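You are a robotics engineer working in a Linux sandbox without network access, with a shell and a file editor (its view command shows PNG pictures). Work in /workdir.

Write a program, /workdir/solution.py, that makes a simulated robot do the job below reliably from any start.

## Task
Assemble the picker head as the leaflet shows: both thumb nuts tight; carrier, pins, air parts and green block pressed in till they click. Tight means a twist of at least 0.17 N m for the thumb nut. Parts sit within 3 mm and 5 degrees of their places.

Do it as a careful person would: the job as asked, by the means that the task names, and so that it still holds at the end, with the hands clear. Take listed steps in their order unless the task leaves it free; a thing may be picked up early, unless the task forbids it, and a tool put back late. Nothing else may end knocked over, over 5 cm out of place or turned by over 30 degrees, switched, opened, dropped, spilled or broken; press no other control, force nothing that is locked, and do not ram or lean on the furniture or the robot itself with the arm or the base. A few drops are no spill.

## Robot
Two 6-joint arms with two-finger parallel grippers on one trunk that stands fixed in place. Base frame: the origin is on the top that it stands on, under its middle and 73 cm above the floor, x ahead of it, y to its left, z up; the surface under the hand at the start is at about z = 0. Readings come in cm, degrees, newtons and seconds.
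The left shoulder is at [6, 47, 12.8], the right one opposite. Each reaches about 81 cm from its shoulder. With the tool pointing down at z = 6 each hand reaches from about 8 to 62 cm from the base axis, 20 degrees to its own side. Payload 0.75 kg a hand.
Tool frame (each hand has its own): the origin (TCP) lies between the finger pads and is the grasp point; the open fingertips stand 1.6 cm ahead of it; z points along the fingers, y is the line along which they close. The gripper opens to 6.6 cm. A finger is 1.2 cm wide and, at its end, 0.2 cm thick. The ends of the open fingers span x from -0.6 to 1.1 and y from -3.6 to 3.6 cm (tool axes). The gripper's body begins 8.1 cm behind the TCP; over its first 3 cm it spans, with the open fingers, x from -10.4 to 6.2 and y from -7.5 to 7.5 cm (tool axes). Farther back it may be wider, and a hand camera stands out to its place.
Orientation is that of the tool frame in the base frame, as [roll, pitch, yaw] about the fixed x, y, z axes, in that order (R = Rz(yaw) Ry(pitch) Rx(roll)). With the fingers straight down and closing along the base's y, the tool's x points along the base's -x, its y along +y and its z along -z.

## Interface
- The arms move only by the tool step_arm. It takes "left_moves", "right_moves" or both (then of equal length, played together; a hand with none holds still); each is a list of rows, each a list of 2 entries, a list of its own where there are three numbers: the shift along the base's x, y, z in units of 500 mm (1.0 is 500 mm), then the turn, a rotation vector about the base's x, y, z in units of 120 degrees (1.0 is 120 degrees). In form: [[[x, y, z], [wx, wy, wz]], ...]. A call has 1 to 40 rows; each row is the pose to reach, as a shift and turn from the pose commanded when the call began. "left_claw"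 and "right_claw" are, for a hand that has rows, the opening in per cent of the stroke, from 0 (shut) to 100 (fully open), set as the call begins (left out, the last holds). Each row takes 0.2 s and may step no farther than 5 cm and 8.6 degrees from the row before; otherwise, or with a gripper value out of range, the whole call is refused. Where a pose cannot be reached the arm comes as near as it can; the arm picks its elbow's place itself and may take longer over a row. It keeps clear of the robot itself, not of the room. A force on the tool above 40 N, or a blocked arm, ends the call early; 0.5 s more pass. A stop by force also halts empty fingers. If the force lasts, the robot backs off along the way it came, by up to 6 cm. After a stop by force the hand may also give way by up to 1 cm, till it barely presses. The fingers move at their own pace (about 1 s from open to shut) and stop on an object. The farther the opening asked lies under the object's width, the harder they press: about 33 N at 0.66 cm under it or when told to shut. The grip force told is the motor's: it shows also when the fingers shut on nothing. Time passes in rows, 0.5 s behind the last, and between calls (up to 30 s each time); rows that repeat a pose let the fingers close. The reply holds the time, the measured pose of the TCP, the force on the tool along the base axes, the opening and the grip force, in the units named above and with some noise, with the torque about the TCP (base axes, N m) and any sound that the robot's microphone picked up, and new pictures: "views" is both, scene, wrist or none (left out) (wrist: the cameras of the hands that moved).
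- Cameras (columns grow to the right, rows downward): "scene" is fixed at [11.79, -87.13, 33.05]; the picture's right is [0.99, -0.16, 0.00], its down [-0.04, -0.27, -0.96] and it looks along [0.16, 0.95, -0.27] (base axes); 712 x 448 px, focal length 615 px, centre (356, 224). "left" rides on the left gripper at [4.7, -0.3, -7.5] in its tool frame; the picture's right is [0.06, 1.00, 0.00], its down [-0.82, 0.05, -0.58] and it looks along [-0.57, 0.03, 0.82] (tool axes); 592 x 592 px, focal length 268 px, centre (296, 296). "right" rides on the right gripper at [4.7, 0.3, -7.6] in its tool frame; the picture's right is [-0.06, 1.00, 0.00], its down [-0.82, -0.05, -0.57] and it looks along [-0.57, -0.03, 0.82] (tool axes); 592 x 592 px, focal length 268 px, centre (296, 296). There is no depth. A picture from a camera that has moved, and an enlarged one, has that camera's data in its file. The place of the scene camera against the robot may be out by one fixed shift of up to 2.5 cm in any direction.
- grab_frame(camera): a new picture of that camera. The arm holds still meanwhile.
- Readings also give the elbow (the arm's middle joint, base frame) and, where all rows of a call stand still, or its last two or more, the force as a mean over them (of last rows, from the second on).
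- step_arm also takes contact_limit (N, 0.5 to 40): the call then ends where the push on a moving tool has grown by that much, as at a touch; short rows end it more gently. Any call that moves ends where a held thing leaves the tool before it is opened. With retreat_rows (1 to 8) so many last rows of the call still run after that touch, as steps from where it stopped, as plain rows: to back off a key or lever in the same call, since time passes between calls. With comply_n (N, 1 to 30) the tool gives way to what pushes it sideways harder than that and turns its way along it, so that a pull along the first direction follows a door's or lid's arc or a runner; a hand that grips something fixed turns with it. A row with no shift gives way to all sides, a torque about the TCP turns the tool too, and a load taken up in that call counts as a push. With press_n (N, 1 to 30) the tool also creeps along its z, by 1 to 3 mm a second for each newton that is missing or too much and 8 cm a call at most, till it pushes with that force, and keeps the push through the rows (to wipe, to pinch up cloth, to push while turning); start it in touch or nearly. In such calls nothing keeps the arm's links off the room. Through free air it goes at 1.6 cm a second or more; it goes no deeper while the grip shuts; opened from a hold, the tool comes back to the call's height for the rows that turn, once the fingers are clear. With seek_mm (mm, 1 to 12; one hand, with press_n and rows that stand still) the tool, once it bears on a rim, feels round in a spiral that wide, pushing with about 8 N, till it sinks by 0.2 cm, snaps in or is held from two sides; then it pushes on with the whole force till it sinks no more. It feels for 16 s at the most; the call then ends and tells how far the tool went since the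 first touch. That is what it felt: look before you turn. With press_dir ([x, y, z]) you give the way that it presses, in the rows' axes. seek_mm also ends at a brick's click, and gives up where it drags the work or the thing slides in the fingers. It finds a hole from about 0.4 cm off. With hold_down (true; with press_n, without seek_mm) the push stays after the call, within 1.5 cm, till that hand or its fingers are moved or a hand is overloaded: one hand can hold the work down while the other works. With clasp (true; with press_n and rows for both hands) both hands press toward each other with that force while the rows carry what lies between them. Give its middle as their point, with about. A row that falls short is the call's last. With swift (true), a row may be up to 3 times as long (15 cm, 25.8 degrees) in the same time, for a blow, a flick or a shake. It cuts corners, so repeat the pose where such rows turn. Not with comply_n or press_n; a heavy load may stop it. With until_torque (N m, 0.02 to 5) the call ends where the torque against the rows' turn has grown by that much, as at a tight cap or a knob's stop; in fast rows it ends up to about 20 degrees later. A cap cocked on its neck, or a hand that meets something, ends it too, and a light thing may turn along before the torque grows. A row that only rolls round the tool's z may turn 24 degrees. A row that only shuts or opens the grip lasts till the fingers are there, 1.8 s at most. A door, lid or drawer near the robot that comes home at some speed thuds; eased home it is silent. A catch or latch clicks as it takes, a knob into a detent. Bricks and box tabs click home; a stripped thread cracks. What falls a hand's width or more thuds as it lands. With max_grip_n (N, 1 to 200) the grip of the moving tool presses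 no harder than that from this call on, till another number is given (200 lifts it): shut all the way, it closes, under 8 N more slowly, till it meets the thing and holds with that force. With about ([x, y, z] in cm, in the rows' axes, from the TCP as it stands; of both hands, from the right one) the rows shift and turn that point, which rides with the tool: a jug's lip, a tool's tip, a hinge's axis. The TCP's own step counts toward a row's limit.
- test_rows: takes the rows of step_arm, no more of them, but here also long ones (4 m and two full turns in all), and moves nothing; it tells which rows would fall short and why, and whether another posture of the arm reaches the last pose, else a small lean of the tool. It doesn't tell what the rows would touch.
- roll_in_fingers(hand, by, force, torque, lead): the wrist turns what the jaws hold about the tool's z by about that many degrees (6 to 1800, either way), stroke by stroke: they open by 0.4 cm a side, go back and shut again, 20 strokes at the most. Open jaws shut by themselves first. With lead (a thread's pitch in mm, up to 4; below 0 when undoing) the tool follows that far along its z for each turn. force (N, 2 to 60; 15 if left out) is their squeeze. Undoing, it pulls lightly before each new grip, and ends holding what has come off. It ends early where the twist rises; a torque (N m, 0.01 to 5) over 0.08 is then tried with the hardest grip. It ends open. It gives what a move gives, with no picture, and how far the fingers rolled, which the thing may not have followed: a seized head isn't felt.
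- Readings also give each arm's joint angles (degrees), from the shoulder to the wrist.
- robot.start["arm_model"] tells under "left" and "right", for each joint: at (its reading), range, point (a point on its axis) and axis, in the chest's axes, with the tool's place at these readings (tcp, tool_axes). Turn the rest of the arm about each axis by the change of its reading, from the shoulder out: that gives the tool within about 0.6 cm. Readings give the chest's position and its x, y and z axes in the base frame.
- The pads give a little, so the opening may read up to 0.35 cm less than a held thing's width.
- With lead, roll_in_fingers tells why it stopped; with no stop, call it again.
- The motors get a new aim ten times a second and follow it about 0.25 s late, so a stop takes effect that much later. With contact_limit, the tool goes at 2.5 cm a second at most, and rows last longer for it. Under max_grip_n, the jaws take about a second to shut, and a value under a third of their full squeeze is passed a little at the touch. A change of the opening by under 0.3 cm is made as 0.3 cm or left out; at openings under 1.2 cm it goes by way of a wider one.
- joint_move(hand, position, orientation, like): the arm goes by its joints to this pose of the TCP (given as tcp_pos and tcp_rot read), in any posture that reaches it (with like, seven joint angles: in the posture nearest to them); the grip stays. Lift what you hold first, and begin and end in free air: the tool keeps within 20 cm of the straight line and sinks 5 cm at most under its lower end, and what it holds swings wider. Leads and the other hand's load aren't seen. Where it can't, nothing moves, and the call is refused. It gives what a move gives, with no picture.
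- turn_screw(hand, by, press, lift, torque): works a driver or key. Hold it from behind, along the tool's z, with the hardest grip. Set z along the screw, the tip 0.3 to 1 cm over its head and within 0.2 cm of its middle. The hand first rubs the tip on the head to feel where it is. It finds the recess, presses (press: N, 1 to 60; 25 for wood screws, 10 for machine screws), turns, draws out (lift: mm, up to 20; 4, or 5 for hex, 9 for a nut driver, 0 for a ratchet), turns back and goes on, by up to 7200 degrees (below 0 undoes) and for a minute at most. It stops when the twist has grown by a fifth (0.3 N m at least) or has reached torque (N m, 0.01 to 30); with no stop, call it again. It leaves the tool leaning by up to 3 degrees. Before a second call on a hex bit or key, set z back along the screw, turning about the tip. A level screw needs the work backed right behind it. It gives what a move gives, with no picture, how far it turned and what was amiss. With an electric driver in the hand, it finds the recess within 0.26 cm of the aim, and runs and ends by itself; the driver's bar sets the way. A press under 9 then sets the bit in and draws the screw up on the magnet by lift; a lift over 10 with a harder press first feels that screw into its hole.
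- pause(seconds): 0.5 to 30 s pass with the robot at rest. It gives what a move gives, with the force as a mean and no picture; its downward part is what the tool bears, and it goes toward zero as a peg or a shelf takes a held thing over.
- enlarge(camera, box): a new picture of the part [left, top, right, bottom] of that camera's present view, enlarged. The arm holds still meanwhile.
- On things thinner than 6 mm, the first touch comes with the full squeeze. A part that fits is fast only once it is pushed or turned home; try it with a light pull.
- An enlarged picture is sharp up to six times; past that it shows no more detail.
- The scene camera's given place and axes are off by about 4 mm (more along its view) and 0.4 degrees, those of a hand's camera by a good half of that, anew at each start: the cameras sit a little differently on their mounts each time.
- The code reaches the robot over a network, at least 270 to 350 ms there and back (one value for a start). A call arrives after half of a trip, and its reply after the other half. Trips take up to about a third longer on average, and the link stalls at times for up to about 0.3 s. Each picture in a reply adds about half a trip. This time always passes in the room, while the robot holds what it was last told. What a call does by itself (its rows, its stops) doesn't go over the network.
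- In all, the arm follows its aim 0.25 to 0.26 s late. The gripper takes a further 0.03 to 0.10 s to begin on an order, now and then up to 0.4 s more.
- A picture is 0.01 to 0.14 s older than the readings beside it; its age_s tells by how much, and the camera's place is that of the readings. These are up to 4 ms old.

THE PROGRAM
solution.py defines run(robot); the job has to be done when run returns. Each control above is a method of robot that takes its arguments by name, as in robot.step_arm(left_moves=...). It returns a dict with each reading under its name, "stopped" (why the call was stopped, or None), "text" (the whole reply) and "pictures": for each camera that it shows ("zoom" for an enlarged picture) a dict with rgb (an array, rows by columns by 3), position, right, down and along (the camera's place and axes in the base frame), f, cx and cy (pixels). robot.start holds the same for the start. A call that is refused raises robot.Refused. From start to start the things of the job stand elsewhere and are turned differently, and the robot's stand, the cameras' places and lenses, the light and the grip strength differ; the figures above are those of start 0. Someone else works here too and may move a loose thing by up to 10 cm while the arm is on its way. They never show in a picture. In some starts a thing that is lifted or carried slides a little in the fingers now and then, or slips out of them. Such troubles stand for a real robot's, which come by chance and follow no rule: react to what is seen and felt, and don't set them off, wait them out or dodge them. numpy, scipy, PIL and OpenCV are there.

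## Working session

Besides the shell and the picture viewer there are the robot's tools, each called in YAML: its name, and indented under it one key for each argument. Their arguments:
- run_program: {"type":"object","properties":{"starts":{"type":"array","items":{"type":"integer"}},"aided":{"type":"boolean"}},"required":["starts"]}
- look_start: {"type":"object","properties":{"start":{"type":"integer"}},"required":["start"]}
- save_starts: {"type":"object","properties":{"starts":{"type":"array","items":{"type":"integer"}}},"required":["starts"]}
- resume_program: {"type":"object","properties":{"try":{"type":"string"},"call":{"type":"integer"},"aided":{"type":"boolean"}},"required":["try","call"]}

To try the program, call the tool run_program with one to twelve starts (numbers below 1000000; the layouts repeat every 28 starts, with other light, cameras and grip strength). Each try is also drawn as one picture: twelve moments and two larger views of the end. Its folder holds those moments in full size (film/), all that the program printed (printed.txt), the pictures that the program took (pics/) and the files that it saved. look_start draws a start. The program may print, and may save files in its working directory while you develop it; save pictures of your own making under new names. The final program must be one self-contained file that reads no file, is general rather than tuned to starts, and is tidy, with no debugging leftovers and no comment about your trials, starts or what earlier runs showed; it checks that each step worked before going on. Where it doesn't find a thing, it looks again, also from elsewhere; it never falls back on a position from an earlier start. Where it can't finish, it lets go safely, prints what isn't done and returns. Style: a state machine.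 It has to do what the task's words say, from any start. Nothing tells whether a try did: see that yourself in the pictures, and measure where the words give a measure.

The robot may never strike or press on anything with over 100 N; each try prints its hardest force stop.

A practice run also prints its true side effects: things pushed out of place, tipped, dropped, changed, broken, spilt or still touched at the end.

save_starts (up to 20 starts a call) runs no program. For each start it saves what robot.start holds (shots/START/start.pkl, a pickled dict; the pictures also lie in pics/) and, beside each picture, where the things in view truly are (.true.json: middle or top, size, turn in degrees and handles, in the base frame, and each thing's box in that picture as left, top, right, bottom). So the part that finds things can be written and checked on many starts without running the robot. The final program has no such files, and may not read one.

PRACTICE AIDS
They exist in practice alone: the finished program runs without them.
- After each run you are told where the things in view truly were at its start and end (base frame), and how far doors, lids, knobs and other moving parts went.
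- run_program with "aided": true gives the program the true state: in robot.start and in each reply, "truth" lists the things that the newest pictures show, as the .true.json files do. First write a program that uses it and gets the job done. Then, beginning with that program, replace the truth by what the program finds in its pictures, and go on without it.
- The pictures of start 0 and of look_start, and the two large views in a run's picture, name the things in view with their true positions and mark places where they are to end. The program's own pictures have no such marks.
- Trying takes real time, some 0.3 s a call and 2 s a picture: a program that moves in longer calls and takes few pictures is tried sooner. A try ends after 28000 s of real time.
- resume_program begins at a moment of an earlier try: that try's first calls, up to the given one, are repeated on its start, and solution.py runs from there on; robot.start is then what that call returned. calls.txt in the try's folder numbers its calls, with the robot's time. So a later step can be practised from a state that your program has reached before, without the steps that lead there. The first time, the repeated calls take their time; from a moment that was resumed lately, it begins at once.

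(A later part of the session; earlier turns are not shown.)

```bash
cd /workdir; cat src/c_models.py src/d_arm.py
```

```text
# ----------------------------------------------------------------------------
# Drawings of the fixture, the parts and the gripper. The bench frame has its
# origin on the table under the flange's middle; a part's origin is its middle.
# ----------------------------------------------------------------------------

MAT_TOP, FLANGE_TOP, STUD_TOP = 0.8, 2.6, 10.1
MAT_MIDDLE, MAT_SIZE = np.array([-3.5, 0.0]), np.array([26.8, 61.8])
STUD_Y = 4.5
PORT = (-3.6, 7.8)
POCKET = (2.6, 8.2)
PIN_SPACING = 1.25
RACK_TOP, SPACER_TOP = 2.17, 1.6
PIN_HOLES = [(6.0, y) for y in (-17.0, -20.0, -23.0, -26.0)]
SPACERS = [(5.3, 21.5), (-3.1, 21.5)]

# The levels that a part may rest on, from the topmost on: middle, size and height.
LEVELS = np.array([(*at, 1.0, 1.0, 1.0) for at in PIN_HOLES] + [(*at, 4.0, 12.0, SPACER_TOP) for at in SPACERS] + [
    (6.0, -21.5, 2.6, 12.4, RACK_TOP), (-2.0, -21.5, 4.0, 13.15, RACK_TOP), (0, 0, 11.14, 19.92, FLANGE_TOP),
    (*MAT_MIDDLE, *MAT_SIZE, MAT_TOP + 0.03), (0, 0, np.inf, np.inf, 0)])
FINGERTIP = np.array([0.33, 0.0, 1.6])


def flange_shape():
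    s = Shape(0.25).block(11.14, 19.92, MAT_TOP + 0.05, FLANGE_TOP, 0.45)
    for side, colour in ((1, BLUE), (-1, WARM)):
        stud = [(FLANGE_TOP, 0.3), (STUD_TOP - 0.1, 0.3), (STUD_TOP, 0.2)]
        s.lathe(stud, at=(0, side * STUD_Y), sides=16, creases=[2])
        port = (PORT[0], side * PORT[1])
        s.mark(circle(1.3), FLANGE_TOP, port, weight=2).mark(circle(0.915), FLANGE_TOP, port, weight=2)
        s.mark(circle(0.54), FLANGE_TOP, port, weight=2).cap(circle(1.1, 12) + port, FLANGE_TOP, [1], colour)
    s.hole(oblong(3.1, 2.5, 0.1), oblong(3.4, 2.8, 0.25), FLANGE_TOP, 0.15, POCKET, weight=2)
    return s.hole(oblong(2.66, 1.06, 0.1), oblong(2.9, 1.3, 0.22), FLANGE_TOP, 0.12, (POCKET[0], -POCKET[1]), weight=2)


def bench_shape():
    s = flange_shape().block(*MAT_SIZE, 0, MAT_TOP + 0.03, 0.4, at=MAT_MIDDLE)
    s.mark(oblong(25.95, 61.0, 0.4), MAT_TOP + 0.05, MAT_MIDDLE)
    s.block(4.0, 13.15, MAT_TOP + 0.05, 2.17, 0.25, at=(-2.0, -21.5))
    s.mark(circle(0.48), 2.17, (-2.0, -16.5)).mark(circle(0.48), 2.17, (-2.0, -21.0))
    s.mark(oblong(3.0, 1.28, 0.1), 2.17, (-2.0, -26.0))
    return s.block(2.6, 12.4, MAT_TOP + 0.05, 2.17, 0.25, at=(6.0, -21.5))


def leaflet_shape():
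    """The board that the leaflet leans on; its origin is under the middle of its lower edge."""
    s, face = Shape(0.6), unit((-0.87, 0, 0.49))
    corners = np.array([(0, -21.1, 0.55), (0, 21.1, 0.55), (14.85, 21.1, 26.7), (14.85, -21.1, 26.7)])
    for a, b in zip(corners, np.roll(corners, -1, 0)):
        s.line(a, b, face, face)
    s.solids.append(Solid.around([(x, y, z) for x, z in ((-0.3, 0), (14.9, 26.8), (18, 0)) for y in (-21.2, 21.2)]))
    return s


def column(x, y, radius, height):
    return Solid.around([(x + u, y + v, z) for u, v in circle(radius, 12) for z in (0, height)])


def air_part_foot(hex_colour):
    s = Shape(0.08).lathe([(0, 0.27), (0.13, 0.395), (0.92, 0.395)], sides=24, colour=WARM, creases=[0])
    return s.lathe([(0.92, 0.79), (1.6, 0.79)], sides=6, colour=hex_colour)


def fitting_shape():
    s = air_part_foot(GREY).lathe([(1.6, 0.68), (3.19, 0.68)], colour=BLUE, creases=[])
    s.lathe([(3.19, 0.73), (3.46, 0.73), (3.5, 0.69)], colour=BLUE, creases=[0, 2])
    return s.mark(circle(0.35), 3.5).cap(circle(0.55, 8), 3.5, [1], BLUE)


def silencer_shape():
    s = air_part_foot(WARM).lathe([(1.6, 0.645), (3.22, 0.645), (3.6, 0.415)], colour=WARM, creases=[2])
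    return s.cap(circle(0.3, 8), 3.6, [1], WARM)


def terminal_shape():
    s = Shape(0.1).block(2.6, 1.0, 0, 0.9, 0.15, (0.12, 0), colour=GREEN, creases=[1])
    s.block(3.0, 1.5, 0.9, 3.05, 0.2, (0, 0.08), colour=GREEN, creases=[0, 1])
    return s.cap(oblong(2.6, 1.1, 0.3), 3.05, [1], GREEN)


def reader_shape():
    s = Shape(0.12).block(3.0, 2.4, 0, 3.1, 0.2, (0.16, 0), colour=DARK)
    s.block(3.0, 2.4, 3.1, 5.05, 0.2, (0, 0.1), colour=WARM, creases=[1]).cap(oblong(2.5, 2.0, 0.4), 5.05, [1], WARM)
    return s.lathe([(5.05, 0.74), (5.2, 0.74)]).mark(circle(0.5), 5.2)


def spring_shape():
    s = Shape(0.1).lathe([(0, 1.02), (0.12, 1.135), (2.08, 1.135), (2.2, 1.02)], colour=RED, creases=[])
    s.mark(circle(0.85), 2.08, weight=0.5).mark(circle(0.85), 0.12, up=-1, weight=0.5)
    return s.cap(circle(0.98), 2.2, [1], RED).cap(circle(0.98), 0, [1], RED, -1)


def piston_shape():
    s = Shape(0.1).lathe([(0, 1.03), (0.16, 1.19), (0.6, 1.19), (0.89, 1.19), (1.35, 1.19)], colour=WARM,
                         creases=[0, 2, 3, 4])
    s.cap(circle(0.9, 24), 1.35, [1], WARM).cap(circle(0.7, 12), 0, [1], WARM, -1)
    return s.lathe([(1.35, 0.6), (5.27, 0.6), (5.4, 0.47)], colour=GREY, creases=[0, 2])


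def nut_shape():
    s = Shape(0.1).lathe([(0, 0.6), (0.5, 0.6)], colour=WARM).lathe([(0.5, 1.235), (1.6, 1.235)], colour=WARM)
    s.bore(0.32, 1.6, 0.06).bore(0.32, 0, 0.06, up=-1)
    return s.cap(circle(1, 12), 1.6, [0.6, 1], WARM).cap(circle(1, 12), 0.5, [0.8, 1], WARM, -1)


def carrier_shape():
    s = Shape(0.12).lathe([(0, 1.04), (0.9, 1.04)]).block(4.4, 4.4, 0.9, 2.3, 0.6, (0.06, 0.06), colour=GREY)
    for x in (1, -1):
        for y in (1, -1):
            s.bore(0.333, 2.3, 0.1, at=(x * PIN_SPACING, y * PIN_SPACING), weight=2)
    return s.bore(0.6, 0, 0.1, up=-1).cap(circle(1, 8), 2.3, [0.4, 1], GREY)


def pin_shape():
    s = Shape(0.06).lathe([(0, 0.2), (0.1, 0.3), (0.9, 0.3)], sides=16, creases=[])
    s.lathe([(0.9, 0.55), (2.42, 0.55)], sides=24, colour=DARK)
    return s.lathe([(2.42, 0.15), (4.07, 0.15), (4.5, 0.05)], sides=16, creases=[])


def stack_shape(height, colour, top_bore=0.0, bottom_bore=0.0):
    """A part that goes over both studs."""
    s = Shape(0.2).block(5.2, 11.6, 0, height, 0.33, colour=colour)
    for z, up, bore in ((height, 1, top_bore), (0, -1, bottom_bore)):
        for side in (1, -1):
            s.bore(0.37, z, 0.07, at=(0, side * STUD_Y), up=up, weight=2)
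        if bore:
            s.bore(bore, z, 0.08, up=up, weight=2)
        s.cap(oblong(4.4, 10.0, 1.5), z, [0.7, 1], colour, up)
    return s


def finger_slabs(opening):
    """Both fingers, each as a wedge and its root: arrays of 2 x 2 x 2 corners."""
    wedge = [[[(x, y, z) for x in xs] for y in ys]
             for xs, ys, z in (((-0.16, 0.82), (-0.02, 0.18), 1.6), ((-2.23, 1.88), (0.56, 2.85), -4.0))]
    root = [[[(x, y, z) for x in (-2.5, 2.5)] for y in (0.55, 3.3)] for z in (-3.5, -8.1)]
    return [(np.array(slab) + (0, opening / 2, 0)) * (1, side, 1) for side in (1, -1) for slab in (wedge, root)]


def finger_solids(opening):
    return [Solid.around(slab.reshape(-1, 3)) for slab in finger_slabs(opening)]


def slab_points(slab, spacing, layers=None):
    """Points on the surface of a slab of 2 x 2 x 2 corners, layer by layer."""
    points = []
    for share in np.linspace(0, 1, int(norm(slab[1, 0, 0] - slab[0, 0, 0]) / spacing) + 2) if layers is None else layers:
        (a, b), (c, d) = slab[0] + share * (slab[1] - slab[0])
        us, vs = (np.linspace(0, 1, int(norm(e - a) / spacing) + 2) for e in (b, c))
        points += [a + u * (b - a) + v * (c - a) for u in us for v in vs
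                   if share in (0, 1) or u in (0, 1) or v in (0, 1)]
    return np.array(points)


def body_slabs():
    """The gripper's body, its camera, its wrist and the box on its back."""
    slabs = [[[[(x, y, z) for x in xs] for y in ys] for z in zs] for xs, ys, zs in (
        ((-2.0, 2.0), (-7.5, 7.5), (-8.1, -10.5)), ((2.0, 6.2), (-0.9, 0.9), (-7.5, -11.0)),
        ((-3.5, 3.5), (-3.5, 3.5), (-10.5, -24.0)))]
    box = (((-10.4, -8.2), (-12.0, -10.2)), ((-6.8, -10.6), (-8.4, -12.6)))
    return list(np.array(slabs + [[[[(x, y, z) for x, z in ends] for y in (-2.1, 2.1)] for ends in box]]))


def hand_solids(tool, opening):
    return [Solid.around(apply(tool, slab.reshape(-1, 3))) for slab in finger_slabs(opening) + body_slabs()]


@functools.lru_cache(maxsize=None)
def hand_points(opening):
    """Points on the gripper's surface, each with the room that it should be given."""
    slabs = finger_slabs(opening)
    points = [slab_points(wedge, 0.5, (0, 0.06, 0.13, 0.2, 0.28, 0.37)) for wedge in slabs[::2]]
    points += [slab_points(wedge, 0.9, (0.48, 0.6, 0.73, 0.86, 0.99)) for wedge in slabs[::2]]
    points = np.vstack(points + [slab_points(slab, 1.4) for slab in slabs[1::2] + body_slabs()])
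    return points, np.interp(-points[:, 2], (-1.6, 0, 4, 9), (0.03, 0.12, 0.4, 0.8))


def finger_outline(opening):
    """The fingers' edges as the hand's camera sees them."""
    s = Shape(0.08)
    far_tip, near_tip = np.array([-0.157, -0.02, 1.608]), np.array([0.816, -0.02, 1.608])
    lines = ((far_tip, np.array([-1.86, 0.463, -3.0])), (far_tip, near_tip),
             (near_tip + (0, 0.2, 0), np.array([0.816 + 0.48, 1.385, -0.93])))
    for side in (1, -1):
        for ends in lines:
            a, b = ((end + (0, opening / 2, 0)) * (1, side, 1) for end in ends)
            s.line(a + 0.04 * (b - a), b - 0.1 * (b - a), -EZ, -EZ, weight=1 if ends is not lines[1] else 3)
    return s

# ----------------------------------------------------------------------------
# An arm: its kinematics, their calibration against the bench, and its moves.
# ----------------------------------------------------------------------------

UPPER_ARM, ELBOW_BEND, FOREARM, HAND = math.hypot(5.95, 30.0), math.atan2(5.95, 30.0), 30.0, 19.98
LINKS = (((0, 0, 0), EZ), ((0, 0, 0), EY), ((5.95, 0, 30), EY), ((0, 0, 20), EZ), ((0, 0, 10), EY), ((0, 0, HAND), EZ))
LOWEST = np.radians([-170, -100, 18, -165, 4, -170])
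HIGHEST = np.radians([170, 68, 173, 165, 122, 170])
STIFFNESS = np.degrees([1.6, 2.07, 3.15, 0.55, 1.2, 0.14])
LOAD_SHARE, LINK_WEIGHT = 0.53, 2.4
REST = 3
LEAST_STEP = np.radians([0.04, 0.06, 0.06, 0.1, 0.08, 0.2])
STROKE = 6.6


class Trouble(Exception):
    """A step has not worked."""


def forward(q):
    """The tool's pose from the shoulder, and a point and the direction of each joint's axis."""
    p, r, points, axes = np.zeros(3), np.eye(3), [], []
    for angle, (link, axis) in zip(q, LINKS):
        p = p + r @ link
        r = r @ rot(axis * angle)
        points.append(p)
        axes.append(r @ axis)
    return pose(p, r), np.array(points), np.array(axes)


def inverse(t):
    """Joint angles for tool poses from the shoulder, with the wrist bent downward; NaN where out of reach."""
    wrist = t[..., :3, 3] - HAND * t[..., :3, 2]
    level = np.hypot(wrist[..., 0], wrist[..., 1])
    cosine = (level ** 2 + wrist[..., 2] ** 2 - UPPER_ARM ** 2 - FOREARM ** 2) / (2 * UPPER_ARM * FOREARM)
    bend = np.where(np.abs(cosine) < 1, np.arccos(np.clip(cosine, -1, 1)), np.nan)
    waist = np.arctan2(wrist[..., 1], wrist[..., 0])
    lean = np.arctan2(level, wrist[..., 2]) - np.arctan2(FOREARM * np.sin(bend), UPPER_ARM + FOREARM * np.cos(bend))
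    c1, s1, c2, s2 = (f(a)[..., None] for a in (waist, lean + bend) for f in (np.cos, np.sin))
    out = c1 * t[..., 0, :3] + s1 * t[..., 1, :3]
    x, y, z = c2 * out - s2 * t[..., 2, :3], c1 * t[..., 1, :3] - s1 * t[..., 0, :3], s2 * out + c2 * t[..., 2, :3]
    return np.stack([waist, lean - ELBOW_BEND, bend + ELBOW_BEND, np.arctan2(y[..., 2], x[..., 2]),
                     np.arccos(np.clip(z[..., 2], -1, 1)), np.arctan2(z[..., 1], -z[..., 0])], -1)


def about(point, frame, centre):
    """Turns a twist about point, in the axes of frame, into the same twist about centre."""
    return np.block([[frame, skew(point - centre) @ frame], [np.zeros((3, 3)), frame]])


class Arm:
    """Joint angles q are as the motors read them; tool() and camera() are the true poses on the bench."""

    OFFSETS, MOUNT, BASE, DRIFT = slice(0, 6), slice(6, 12), slice(12, 18), slice(18, 24)

    def __init__(self, robot, hand):
        self.robot, self.hand = robot, hand
        self.side = 1 if hand == "left" else -1
        self.shoulder = pose((6.0, 47.0 * self.side, 12.8))
        self.stand = np.eye(4)
        self.state = np.zeros(24)
        self.covariance = block_diag(np.diag(np.radians([1.5, 2, 2, 3, 2, 2]) ** 2), spread(0.25, 0.25),
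                                     spread((3, 3, 0.4), (0.3, 0.3, 3)), spread(0.05, 0.12))
        self.weight = 0.0
        self.q = np.zeros(6)
        self.take(robot.start)
        self.aim, self.aim_doubt = self.reading, 10.0
        self.extra_lag = np.zeros((2, 6))
        self.claw = self.opening
        self.given_mount = inv(self.reading) @ View.given_pose(robot.start["pictures"][hand])

    # Readings and calibration

    def take(self, reply):
        """Takes over the readings of a reply."""
        hand = self.hand
        self.reading = pose(reply[hand + "_tcp_pos"],
                            Rotation.from_euler("xyz", reply[hand + "_tcp_rot"], degrees=True).as_matrix())
        told = np.radians(reply[hand + "_joint angles"])[[0, 1, 3, 4, 5, 6]]
        told[[0, 3, 5]] *= -self.side
        before, self.q = self.q, self.angles_at(self.reading, told)
        self.opening = reply[hand + "_opening"]
        self.force = np.array(reply.get(hand + "_mean force") or reply[hand + "_wrist_force"], float)
        self.torque = np.array(reply[hand + "_wrist_torque"], float)
        keep = math.exp(-norm((self.q - before) * (1, 1, 1, 0.5, 0.5, 0.3)) / 0.35)
        self.state[self.DRIFT] *= keep
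        self.covariance[self.DRIFT] *= keep
        self.covariance[:, self.DRIFT] *= keep
        looseness = spread(0.05, 0.12)
        self.covariance[self.DRIFT, self.DRIFT] += (1 - keep ** 2) * looseness + 0.03 * looseness

    def angles_at(self, reading, q):
        """Joint angles near q that give this reading of the tool's pose."""
        for _ in range(2):
            t, points, axes = forward(q)
            jacobian = np.r_[np.cross(axes, t[:3, 3] - points).T / 20, axes.T]
            miss = twist_between(self.shoulder @ t, reading) / (20, 20, 20, 1, 1, 1)
            q = q + np.linalg.solve(jacobian.T @ jacobian + 0.01 * np.eye(6), jacobian.T @ miss)
        return q

    def base(self):
        nominal = self.stand @ self.shoulder
        return twisted(nominal, self.state[self.BASE], nominal[:3, 3])

    def mount(self):
        return twisted(self.given_mount, self.state[self.MOUNT], self.given_mount[:3, 3])

    def tool(self, q=None):
        t = self.base() @ forward((self.q if q is None else q) + self.state[self.OFFSETS])[0]
        return twisted(t, self.state[self.DRIFT], t[:3, 3])

    def camera(self):
        return self.tool() @ self.mount()

    def sensitivity(self, centre):
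        """How the camera shifts and turns about centre with each calibrated quantity."""
        base = self.base()
        t, points, axes = forward(self.q + self.state[self.OFFSETS])
        t, points, axes = base @ t, apply(base, points), axes @ base[:3, :3].T
        return np.c_[np.r_[np.cross(axes, centre - points).T, axes.T],
                     about(apply(t, self.given_mount[:3, 3]), t[:3, :3], centre),
                     about(base[:3, 3], np.eye(3), centre), about(t[:3, 3], np.eye(3), centre)]

    def learn(self, sensitivity, change, information):
        """A Kalman step: a fit with this information has moved the camera by change from where it was expected."""
        link = self.covariance @ sensitivity.T
        expected = sensitivity @ link
        self.state += link @ np.linalg.solve(expected, change)
        self.covariance -= link @ information @ np.linalg.solve(np.eye(6) + expected @ information, link.T)
        self.covariance = (self.covariance + self.covariance.T) / 2

    def postures(self, t):
        """Joint angles that bring the tool to the true poses t, NaN where there are none."""
        t = np.array(t)
        t[..., :3, 3] -= self.state[self.DRIFT][:3]
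        t[..., :3, :3] = rot(-self.state[self.DRIFT][3:]) @ t[..., :3, :3]
        q = inverse(inv(self.base()) @ t) - self.state[self.OFFSETS]
        return np.where(((q > LOWEST) & (q < HIGHEST)).all(-1, keepdims=True), q, np.nan)

    def posture(self, t):
        q = self.postures(t)
        return q if np.isfinite(q).all() else None

    # Moves

    def call(self, name, **arguments):
        reply = getattr(self.robot, name)(**arguments)
        self.take(reply)
        return reply

    def friction(self, q):
        """How far each joint's aim must lead it to move it backward and forward."""
        lever = UPPER_ARM * math.sin(q[1] + ELBOW_BEND) + FOREARM * math.sin(q[1] + q[2])
        torques = np.array([[-0.23, -0.7 - 0.05 * lever, -1.55, -0.085, -0.31, -0.025],
                            [0.23, 0.37 + 0.027 * lever, 1.35, 0.085, 0.31, 0.025]])
        return torques / STIFFNESS + self.extra_lag

    def lag(self):
        """How far each joint's aim leads it now against its friction, by the force reading."""
        _, points, axes = forward(self.q)
        force = self.force + self.weight * EZ
        return -(axes * (np.cross(points[4] - points, force) / 100 + self.torque)).sum(1) / STIFFNESS

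    def twist(self):
        """The torque that works against a clockwise turn of the tool."""
        return -self.torque @ self.reading[:3, 2]

    def giving(self, q, point=FINGERTIP):
        """How far each joint gives way to a newton that bears down on this point of the tool."""
        t, points, axes = forward(q + self.state[self.OFFSETS])
        return LOAD_SHARE * (axes * np.cross(apply(t, point) - points, -EZ)).sum(1) / 100 / STIFFNESS

    def commanded(self, q, lead):
        """The commanded pose whose joints lead q by this much, once the arm's own weight has had its share."""
        t, points, axes = forward(q)
        for middle, joints in (((points[1] + points[2]) / 2, 2), ((points[2] + points[4]) / 2, 4),
                               (points[4] + 8 * t[:3, 2], 6)):
            torques = (axes * np.cross(middle - points, -EZ)).sum(1) * (np.arange(6) < joints)
            lead = lead - LINK_WEIGHT * torques / 100 / STIFFNESS
        q = q + lead
        q[2] = max(q[2], ELBOW_BEND + 0.06)
        return self.shoulder @ forward(q)[0]

    def find_aim(self, heading):
        """Corrects the record of the commanded pose, once the joints have moved freely this way and come to rest."""
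        lag, limits = self.lag(), self.friction(self.q)
        middle = limits.mean(0)
        faint = np.array([1, 0, 0, 1, 0, 1], bool)
        lag = np.where(faint, np.where(heading != 0, middle, np.clip(lag, *limits)), lag)
        self.extra_lag += 0.4 * np.clip(lag - middle, -0.012, 0.012) * (heading == [[-1], [1]])
        lag -= self.weight * self.giving(self.q)
        gain = self.aim_doubt / (self.aim_doubt + 1)
        self.aim, self.aim_doubt = blend(self.aim, self.commanded(self.q, lag), gain), gain

    def send(self, aims, **options):
        """Plays commanded poses as the rows of one call."""
        rows = [twist_between(self.aim, aim) for aim in aims]
        self.aim_doubt += 0.05 + norm(rows[-1] * (0.03, 0.03, 0.03, 1, 1, 1)) ** 2
        rows = [[(row[:3] / 50).tolist(), (np.degrees(row[3:]) / 120).tolist()] for row in rows]
        reply = self.call("step_arm", **{self.hand + "_moves": rows}, **options)
        self.aim = aims[-1]
        if reply["stopped"] or "press_n" in options:
            self.aim, self.aim_doubt = self.reading, 10.0
        return reply

    def aim_for(self, q, heading, extra=0.0):
        """The commanded pose that brings the joints to q, each turning its way against friction and the load."""
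        low, high = self.friction(q)
        return self.commanded(q, (high + low) / 2 + heading * (high - low) / 2 - self.weight * self.giving(q) + extra)

    def play(self, aims, stride=4.9, **options):
        """Goes through commanded poses, in as many rows and calls as that takes."""
        rows = [self.aim]
        for aim in aims:
            step = twist_between(rows[-1], aim)
            count = math.ceil(max(norm(step[:3]) / stride, math.degrees(norm(step[3:])) / 8.4, 1e-3))
            rows += [blend(rows[-1], aim, (k + 1) / count) for k in range(count)]
        for first in range(1, len(rows), 40):
            reply = self.send(rows[first:first + 40], **options)
            if reply["stopped"]:
                break
        return reply

    def follow(self, path, pace=3.5, free=True, **options):
        """Moves through joint angles. Each joint's aim runs ahead of it by as much as its friction holds it back.

        In free air that lead is taken off at the end, or the joints would creep on.
        """
        aims, q, before = [], self.q, self.q
        for goal in path:
            heading = np.sign(goal - q) * (np.abs(goal - q) > LEAST_STEP)
            q = np.where(heading != 0, goal, q)
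            aims.append(self.aim_for(q, heading))
        aims += aims[-1:] * REST + [self.aim_for(q, np.zeros(6))] * free
        reply = self.play(aims, min(1.35 * pace + 1, 4.9), **options)
        if free and not reply["stopped"]:
            self.find_aim(heading * (np.abs(self.q - before) > np.radians(0.2)))
        return reply

    def push(self, point, force, over=None, sink=0.15):
        """Pushes straight down at a point, leading each joint so that the tool keeps its lean.

        The tool is drawn sideways toward the pose over, if one is given.
        """
        tool = self.tool()
        lower = self.posture(lifted(tool, -sink))
        if lower is None:
            raise Trouble("out of reach")
        heading = np.clip((lower - self.q) / np.abs(lower - self.q).max() * 10, -1, 1)
        lead = force * self.giving(self.q, apply(inv(tool), point))
        if over is not None:
            lead += 1.5 * np.nan_to_num(self.postures(lifted(over, tool[2, 3] - over[2, 3])) - self.q)
        return self.play([self.aim_for(lower, heading, lead)] * 3, 0.8)

    def relax(self):
        """Takes all push off the tool where it stands."""
        return self.play([self.aim_for(self.q, np.zeros(6))] * 2, 1.5)

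    def line(self, target, pace=3.5):
        """Joint angles along the straight line to a true pose, or None if it leaves the arm's reach."""
        start = self.tool()
        step = twist_between(start, target)
        count = math.ceil(max(norm(step[:3]) / pace, math.degrees(norm(step[3:])) / 6, 1e-3))
        path = [self.q]
        for k in range(count):
            path.append(self.posture(blend(start, target, (k + 1) / count)))
            if path[-1] is None or np.abs(path[-1] - path[-2]).max() > 1.0:
                return None
        return path[1:]

    def slide(self, target, pace=1.0, **options):
        """Moves along a straight line."""
        path = self.line(target, pace)
        if path is None:
            raise Trouble("out of reach")
        return self.follow(path, pace, **options)

    def settle(self, target, level=0.1, upright=0.2, tries=4):
        """Comes to a pose in free air, within these distances."""
        for _ in range(tries):
            miss = twist_between(self.tool(), target)
            if norm(miss[:2]) < level and abs(miss[2]) < upright and norm(miss[3:]) < 0.02:
                return
            reply = self.slide(target)
            if reply["stopped"]:
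                raise Trouble(reply["stopped"])

    def rise(self, height):
        """Goes straight up, as far as the arm reaches."""
        for share in (1, 0.7, 0.4, 0.2):
            if self.line(lifted(self.tool(), share * height)):
                return self.slide(lifted(self.tool(), share * height), 1.2)

    def grip(self, opening, rows=1, **options):
        self.claw = opening
        return self.send([self.aim] * rows, **{self.hand + "_claw": float(np.clip(100 * opening / STROKE, 0, 100))},
                         **options)

    # Pictures

    def view(self, picture):
        into_camera = inv(self.mount())
        return View(picture, self.camera(), [s.moved(into_camera) for s in finger_solids(self.opening)])

    def shoot(self):
        return self.view(self.robot.grab_frame(camera=self.hand)["pictures"][self.hand])

    def zoom(self, whole, point, size):
        """An enlarged view, size cm wide, round a point in the whole view."""
        half = np.clip(size / 2 * whole.f / max(apply(inv(whole.pose), point)[2], 3), 50, 250)
        middle = np.clip(whole.project(point), half, whole.size - half)
        box = [int(v) for v in (*(middle - half), *(middle - half + int(2 * half)))]
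        return self.view(self.robot.enlarge(camera=self.hand, box=box)["pictures"]["zoom"])
```

```bash
cd /workdir; cat src/e_world.py src/f_find.py
```

```text
# ----------------------------------------------------------------------------
# What the robot knows of its bench, and how it looks at it.
# ----------------------------------------------------------------------------

class Kind:
    """A kind of part.

    fold: how many turns about its axis are alike (0: all); flips: whether both ends are alike.
    rests: its directions that point up when it is laid down; falls: others that may be found pointing up.
    holds: where it is gripped, as closing direction, width, height over its foot and the fingertips' reach past that.
    """

    def __init__(self, name, shape, hue, fold, rests, falls, holds, flips=False, rolls=(0,), weight=0.0):
        self.name, self.shape, self.hue, self.fold, self.flips = name, shape.centred(), hue, fold, flips
        self.rolls, self.weight = rolls, weight
        self.rests, self.ups, self.holds = [unit(up) for up in rests], [unit(up) for up in rests + falls], holds
        self.corners = np.vstack([s.corners for s in shape.solids])
        self.height, self.radius = np.ptp(self.corners[:, 2]), np.linalg.norm(self.corners, axis=1).max()
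        edges = shape.edges[:, :3]
        self.points = edges[np.unique(np.rint(edges / 0.4), axis=0, return_index=True)[1]]

    def rolling(self, t):
        """The covariance of its pose t that comes from its being round."""
        return block_diag(np.zeros((3, 3)), np.outer(t[:3, 2], t[:3, 2]) * (0 if self.fold else 0.1))

    def twins(self):
        """The turns that leave it as it is."""
        turns = [turn(EZ, a) for a in range(0, 360, 360 // (self.fold or 24))]
        return np.array([pose(r=r @ flip) for r in turns for flip in (np.eye(3), turn(EX, 180))[:1 + self.flips]])

    def yaws(self, up, step):
        """The headings that differ when it lies with this direction up."""
        if abs(up[2]) > 0.9:
            return np.arange(0, 360 / self.fold, step) if self.fold else [0]
        return np.arange(0, 180 if self.flips else 360, step)


FITTING = Kind("air fitting", fitting_shape(), BLUE, 0, [EY], [EZ, -EZ], [(EX, 1.4, 2.55, 0.35)], rolls=(0, 20, 40))
SILENCER = Kind("air silencer", silencer_shape(), WARM, 0, [EY], [EZ], [(EX, 1.3, 2.5, 0.35)], rolls=(0, 20, 40))
TERMINAL = Kind("green block", terminal_shape(), GREEN, 2, [EY, EX], [EZ, -EZ],
                [(EX, 3.0, 2.0, 0.4), (EY, 1.5, 2.0, 0.5)])
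READER = Kind("code reader", reader_shape(), WARM, 2, [EZ, EY, EX], [-EZ], [(EX, 3.0, 3.4, 0.7), (EY, 2.4, 3.4, 0.8)])
INSULATOR = Kind("insulating plate", stack_shape(0.8, RED), RED, 2, [EZ], [], [(EX, 5.2, 0.4, 0.6)], True,
                 weight=0.5)
CYLINDER = Kind("cylinder block", stack_shape(4.6, GREY, 1.24), GREY, 2, [EZ], [], [(EX, 5.2, 3.0, 1.1)], weight=5.0)
SPRING = Kind("spring", spring_shape(), RED, 0, [EZ], [EY], [(EX, 2.27, 1.55, 0.5)], True)
PISTON = Kind("piston", piston_shape(), WARM, 0, [EZ], [(0, 1, -0.15)], [(EX, 1.2, 4.0, 0.4)], weight=0.6)
END_PLATE = Kind("end plate", stack_shape(0.8, DARK, 0.7, 0.7), DARK, 2, [EZ], [], [(EX, 5.2, 0.4, 0.6)], True,
                 weight=1.0)
NUT = Kind("thumb nut", nut_shape(), WARM, 0, [EZ, EY], [-EZ], [(EX, 2.47, 1.05, 0.8)])
CARRIER = Kind("pin carrier", carrier_shape(), GREY, 4, [EZ, EY], [-EZ], [(EX, 4.4, 1.6, 0.65)])
PIN = Kind("pin", pin_shape(), DARK, 0, [EY], [EZ], [(EX, 1.1, 1.7, 0.45)])


class Part:
    """One part: where it was last seen, the views that showed it there, and whether it is mounted."""

    def __init__(self, kind, t, views=()):
        self.kind, self.views, self.mounted = kind, list(views), False
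        self.put(t)

    def put(self, t):
        self.pose = t
        self.solids = [s.moved(t) for s in self.kind.shape.solids]


class World:
    def __init__(self, robot):
        self.arms = [Arm(robot, "left"), Arm(robot, "right")]
        self.flange, self.bench, self.leaflet = flange_shape(), bench_shape(), leaflet_shape()
        self.parts = []
        self.furniture = {}
        self.helper, self.helper_solids = None, []

    def free_arms(self):
        return [arm for arm in self.arms if arm is not self.helper]

    def solids(self, but=()):
        return self.helper_solids + [s for part in self.parts if part not in but for s in part.solids]

    def floor(self, points):
        """The height of the bench under each point."""
        over = (np.abs(points[:, None, :2] - LEVELS[:, :2]) < LEVELS[:, 2:4] / 2).all(-1)
        return LEVELS[over.argmax(1), 4]

    def lowered(self, kind, t):
        """The pose t, shifted up or down till the part touches the bench."""
        points = apply(t, kind.points)
        return shifted(t, EZ * (self.floor(points) - points[:, 2]).max())

    def settled(self, kind, t):
        """The pose t, tipped over the bench's steps till the part's middle lies lowest."""
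        axes, t = np.c_[circle(1, 8), np.zeros(8)], self.lowered(kind, t)
        for degrees in (8, 8, 8, 8, 4, 4, 4, 2, 2, 1):
            trials = [self.lowered(kind, pose(t[:3, 3], turn(axis, degrees) @ t[:3, :3])) for axis in axes]
            t = min([t] + trials, key=lambda u: u[2, 3] + 0.004 * (u is not t))
        return t

    def room(self, points, wanted=0.0, but=(), far=2.5):
        """The least gap between the points and anything else, beyond the gap that each point wants."""
        solids = self.bench.solids + list(self.furniture.values()) + self.solids(but)
        wanted = np.broadcast_to(wanted, len(points))
        least = min(far, (points[:, 2] - wanted).min())
        bounds = np.array([s.bounds for s in solids]) + [[-far - 1], [far + 1]]
        for k in np.flatnonzero(((bounds[:, 0] < points.max(0)) & (bounds[:, 1] > points.min(0))).all(1)):
            near = ((points > bounds[k, 0]) & (points < bounds[k, 1])).all(1)
            if near.any():
                least = min(least, (solids[k].gap(points[near]) - wanted[near]).min())
        return least

    def hand_room(self, tool, opening, but=()):
        points, wanted = hand_points(round(opening * 5) / 5)
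        return self.room(apply(tool, points), wanted, but)

    # Where the hands and their cameras are

    def find_bench(self, arm, yaws):
        """Looks for the flange, at these headings, in the arm's present view and anchors the bench frame on it."""
        view = arm.shoot()
        middles = np.array([(x, y, 0.0) for x in range(16, 60, 8) for y in range(-24, 25, 8)])
        matches = [match_on_level(self.flange, pose(p, turn(EZ, yaw)), [view], 4.8, 0.3, grain=0.3)
                   for p in middles[view.shows(middles)] for yaw in yaws]
        fits = [fit_shape(self.bench, t, [view], spread(1.5, 4), blur=(6, 5, 4, 3, 2, 1.5))
                for _, t in sorted(matches, key=lambda m: -m[0])[:6]]
        best = max(fits, key=lambda f: f.score * min(1.0, f.count / 150))
        if best.score < 0.5 or best.count < 100:
            return False
        stand = inv(pose(best.pose[:3, 3] * (1, 1, 0), turn(EZ, heading_of(best.pose))))
        for each in self.arms:
            each.stand = stand
            self.furniture[each.hand] = column(*each.base()[:2, 3], 10, 22)
        self.furniture["mast"] = column(*stand[:2, 3], 5.5, 70)
        self.furniture["leaflet"] = Solid.around([(x, y, z) for x, z in ((11, 0), (26, 27), (35, 0)) for y in (-32, 32)])
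        self.furniture["cloth"] = Solid.box((-16, 1), (-58, -36), (0, 4.5))
        return True

    def calibrate_mount(self, arm):
        """Finds how the camera sits on the hand from the edges of the fingers."""
        whole = arm.shoot()
        views = [whole, arm.zoom(whole, apply(arm.tool(), FINGERTIP), arm.opening + 3)]
        sensitivity = np.zeros((6, len(arm.state)))
        sensitivity[:, arm.MOUNT] = about(arm.given_mount[:3, 3], np.eye(3), np.zeros(3))
        for view in views:
            view.pose, view.blinds = arm.mount(), []
        prior = sensitivity @ arm.covariance @ sensitivity.T
        fingers = finger_outline(arm.opening)
        fit = fit_shape(fingers, np.eye(4), views[:1], prior, blur=(8, 6, 4, 3, 2))
        fit = fit_shape(fingers, fit.pose, views, prior, blur=(3, 2, 1.5), prior=np.eye(4))
        if fit.score > 0.4:
            arm.learn(sensitivity, twist_between(np.eye(4), inv(fit.pose)), fit.information)
        return fit

    def localise(self, arm, views, centre, hidden=()):
        """Corrects the arm's calibration, and so the poses of views from one place, by the bench in them."""
        whole, blockers = views[0], self.solids() + list(hidden)
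        sensitivity = arm.sensitivity(centre)
        prior = sensitivity @ arm.covariance @ sensitivity.T
        per_cm = whole.f / norm(centre - whole.pose[:3, 3])
        doubt = per_cm * math.sqrt(np.trace(prior[:3, :3]) + 50 * np.trace(prior[3:, 3:]))
        starts = [np.eye(4)]
        if doubt > 4:
            starts += self._slid_benches(whole, centre, doubt, blockers)
        blur = [b for b in (8, 6, 4, 3, 2) if b < doubt + 2] + [1.5]
        fits = [fit_shape(self.bench, t, [whole], prior, blockers, blur, np.eye(4), centre, 250) for t in starts]
        fit = max(fits, key=lambda f: f.score)
        blur = (3, 2, 1.4) if len(views) > 1 else (1.2,)
        fit = fit_shape(self.bench, fit.pose, views, prior, blockers, blur, np.eye(4), centre)
        if fit.score > 0.3 and fit.count > 15:
            back = inv(fit.pose)
            arm.learn(sensitivity, np.r_[apply(back, centre) - centre, rotvec(back)], fit.information)
            for view in views:
                view.pose = arm.camera()
        return fit

    def _slid_benches(self, view, centre, doubt, blockers):
        """Poses of the bench, rolled and slid across the picture, that match its edges best."""
        eye, found = view.pose[:3, 3], []
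        for roll in (-6, -3, 0, 3, 6) if doubt > 10 else (0,):
            t = twisted(np.eye(4), np.r_[0, 0, 0, unit(centre - eye) * math.radians(roll)], eye)
            reach = int(min(1.2 * doubt + 3, 40))
            score, slide = best_slide(slide_scores(self.bench, t, view, reach, 2, 0, blockers, 200), 2, 2 * reach)
            shift = view.pose[:3, :2] @ slide * apply(inv(view.pose), centre)[2] / view.f
            found.append((score, shifted(t, shift)))
        return [t for _, t in sorted(found, key=lambda m: -m[0])[:2]]

    def look(self, arm, point, size=None, hidden=()):
        """A whole view and, with size, an enlarged one round point, both placed by the bench."""
        views = [arm.shoot()]
        if size:
            views.append(arm.zoom(views[0], point, size))
        self.localise(arm, views, point, hidden)
        return views

# ----------------------------------------------------------------------------
# Finding parts in views.
# ----------------------------------------------------------------------------

def quality(kind, fit, views, blockers):
    """How well a fitted part agrees with the views, in its edges and its colours, from 0 to 1."""
    inside, outside = colour_match(kind.shape, fit.pose, views, kind.hue, blockers)
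    return (0.7 * fit.score + 0.3 * inside - 0.3 * outside) * min(1.0, fit.count / 15)


def climb(world, kind, match, views, blockers, grain):
    """Turns a matched pose step by step, for as long as it matches better."""
    for size in np.array([0.5, 0.25]) / kind.radius:
        for _ in range(3):
            t = match[1]
            trials = [world.lowered(kind, twisted(t, np.r_[0, 0, 0, sign * size * axis], t[:3, 3]))
                      for axis in t[:3, :3].T[:3 if kind.fold else 2] for sign in (1, -1)]
            best = max((match_on_level(kind.shape, u, views, 0.5, 0.25, blockers, grain) for u in trials),
                       key=lambda m: m[0])
            if best[0] < match[0] + 0.005:
                break
            match = best
    return match


def resting_matches(world, kind, views, point, radius, blockers, grain):
    """The best match of each way that a part may lie within radius of a point, best first."""
    step = min(30, 60 / kind.radius)
    matches = []
    for up in kind.ups:
        for yaw in kind.yaws(up, step):
            t = world.lowered(kind, pose(point, turn(EZ, yaw) @ swing(up, EZ)))
            matches.append(match_on_level(kind.shape, t, views, radius, 0.25, blockers, grain))
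    return sorted(matches, key=lambda m: -m[0])


def fit_resting(world, kind, t, views, blockers):
    """Fits a part that rests on the bench, starting from pose t. Gives its quality and pose."""
    per_cm = max(v.f / norm(v.pose[:3, 3] - t[:3, 3]) for v in views)
    for blur in ((0.2, 0.12), (0.1, 0.07), (0.05, 0.04)):
        covariance = spread((0.4, 0.4, 0.06), 5) + kind.rolling(t)
        fit = fit_shape(kind.shape, t, views, covariance, blockers, np.maximum(np.array(blur) * per_cm, 1.2),
                        world.lowered(kind, t), most=250)
        t = fit.pose
    return quality(kind, fit, views, blockers), t


def recognise(world, kind, views, point, radius, guesses=(), but=()):
    """The quality and pose of the best part of this kind that lies within radius of a point."""
    blockers = world.bench.solids + world.solids(but)
    grain = max(0.1, radius / 25, 1.2 * min(norm(v.pose[:3, 3] - point) / v.f for v in views))
    matches = resting_matches(world, kind, views, point, radius, blockers, grain)
    chosen = []
    for match in matches:
        if len(chosen) < 3 and match[0] > 0.7 * matches[0][0] and all(differ(kind, match[1], m[1]) for m in chosen):
            chosen.append(match)
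    starts = list(guesses)
    for match in chosen:
        tipped = world.settled(kind, match[1])
        if differ(kind, tipped, match[1], 0.1, 4):
            starts.append(match_on_level(kind.shape, tipped, views, 0.6, 0.25, blockers, grain)[1])
        starts.append(climb(world, kind, match, views, blockers, grain)[1])
    return max((fit_resting(world, kind, t, views, blockers) for t in starts), key=lambda f: f[0], default=(0, None))


def nearest_twin(kind, t, like):
    """Of the poses that are the same as t for this kind of part, the one turned most like another pose."""
    twins = t @ kind.twins()
    best = twins[np.argmax(np.einsum("nij,ij->n", twins[:, :3, :3], like[:3, :3]))]
    return best if kind.fold else pose(best[:3, 3], swing(like[:3, 2], best[:3, 2]) @ like[:3, :3])


def differ(kind, a, b, cm=1.0, degrees=35):
    change = twist_between(a, nearest_twin(kind, b, a))
    return norm(change[:3]) > cm or math.degrees(norm(change[3:])) > degrees


def fit_held(arm, kind, in_hand, views, blockers):
    """The quality and the pose in the tool's frame of a held part, which may have slid or swung between the pads."""
    tool = arm.tool()
    frame = block_diag(tool[:3, :3], tool[:3, :3])
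    per_cm = views[-1].f / norm(views[-1].pose[:3, 3] - tool[:3, 3])

    def fitted(start, looseness):
        covariance = frame @ spread((looseness, 0.04, looseness), (1.5, 40 * looseness, 1.5)) @ frame.T
        t = tool @ start
        grip = t[:3, 3] + t[:3, 2] * ((apply(tool, FINGERTIP / 2) - t[:3, 3]) @ t[:3, 2])
        blur = np.maximum(np.array([0.12, 0.08, 0.05, 0.03]) * per_cm, 1.3)
        fit = max((fit_shape(kind.shape, t @ pose(r=turn(EZ, roll)), views, covariance + kind.rolling(t), blockers, blur,
                             centre=grip) for roll in kind.rolls), key=lambda f: f.score)
        return quality(kind, fit, views, blockers), inv(tool) @ fit.pose

    trials = []
    for degrees in (-30, -20, -10, 0, 10, 20, 30):
        for depth in (-0.5, 0, 0.5, 1.0):
            t = tool @ twisted(in_hand, np.r_[0, 0, depth, 0, math.radians(degrees), 0], FINGERTIP / 2)
            score, slide = best_slide(slide_scores(kind.shape, t, views[-1], 14, 4, 0.25, blockers), 4, 60)
            trials.append((score - 0.0005 * abs(degrees) - 0.03 * abs(depth),
                           inv(tool) @ shifted(t, views[-1].pose[:3, 1] * slide[1] / per_cm)))
    kept = fitted(in_hand, 0.1)
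    moved = max((fitted(t, 0.3) for _, t in sorted(trials, key=lambda m: -m[0])[:2]), key=lambda f: f[0])
    return moved if moved[0] > kept[0] + 0.04 else kept


def fit_seated(world, part, seat, views):
    """The quality and the pose of a part that should be in its seat, but may stand proud of it or lean."""
    kind, home = part.kind, seat.pose
    sunk_in = [p for p in world.parts if p.kind is CYLINDER and kind in (SPRING, PISTON)]
    blockers = world.bench.solids + world.solids([part] + sunk_in)
    per_cm = max(v.f / norm(v.pose[:3, 3] - home[:3, 3]) for v in views)
    blur = np.maximum(np.array([0.15, 0.1, 0.06, 0.04]) * per_cm, 1.3)
    fits = []
    for height in np.arange(0, seat.entry + 0.3, max(0.35, seat.entry / 8)):
        for roll in kind.rolls:
            t = lifted(home, height) @ pose(r=turn(EZ, roll))
            foot = t[:3, 3] - EZ * kind.height / 2
            fit = fit_shape(kind.shape, t, views, spread((0.06, 0.06, 0.3), 4) + kind.rolling(t), blockers, blur,
                            centre=foot, most=250)
            fits.append((quality(kind, fit, views, blockers) - 0.03 * (height > 0), fit.pose))
    return max(fits, key=lambda f: f[0])
```

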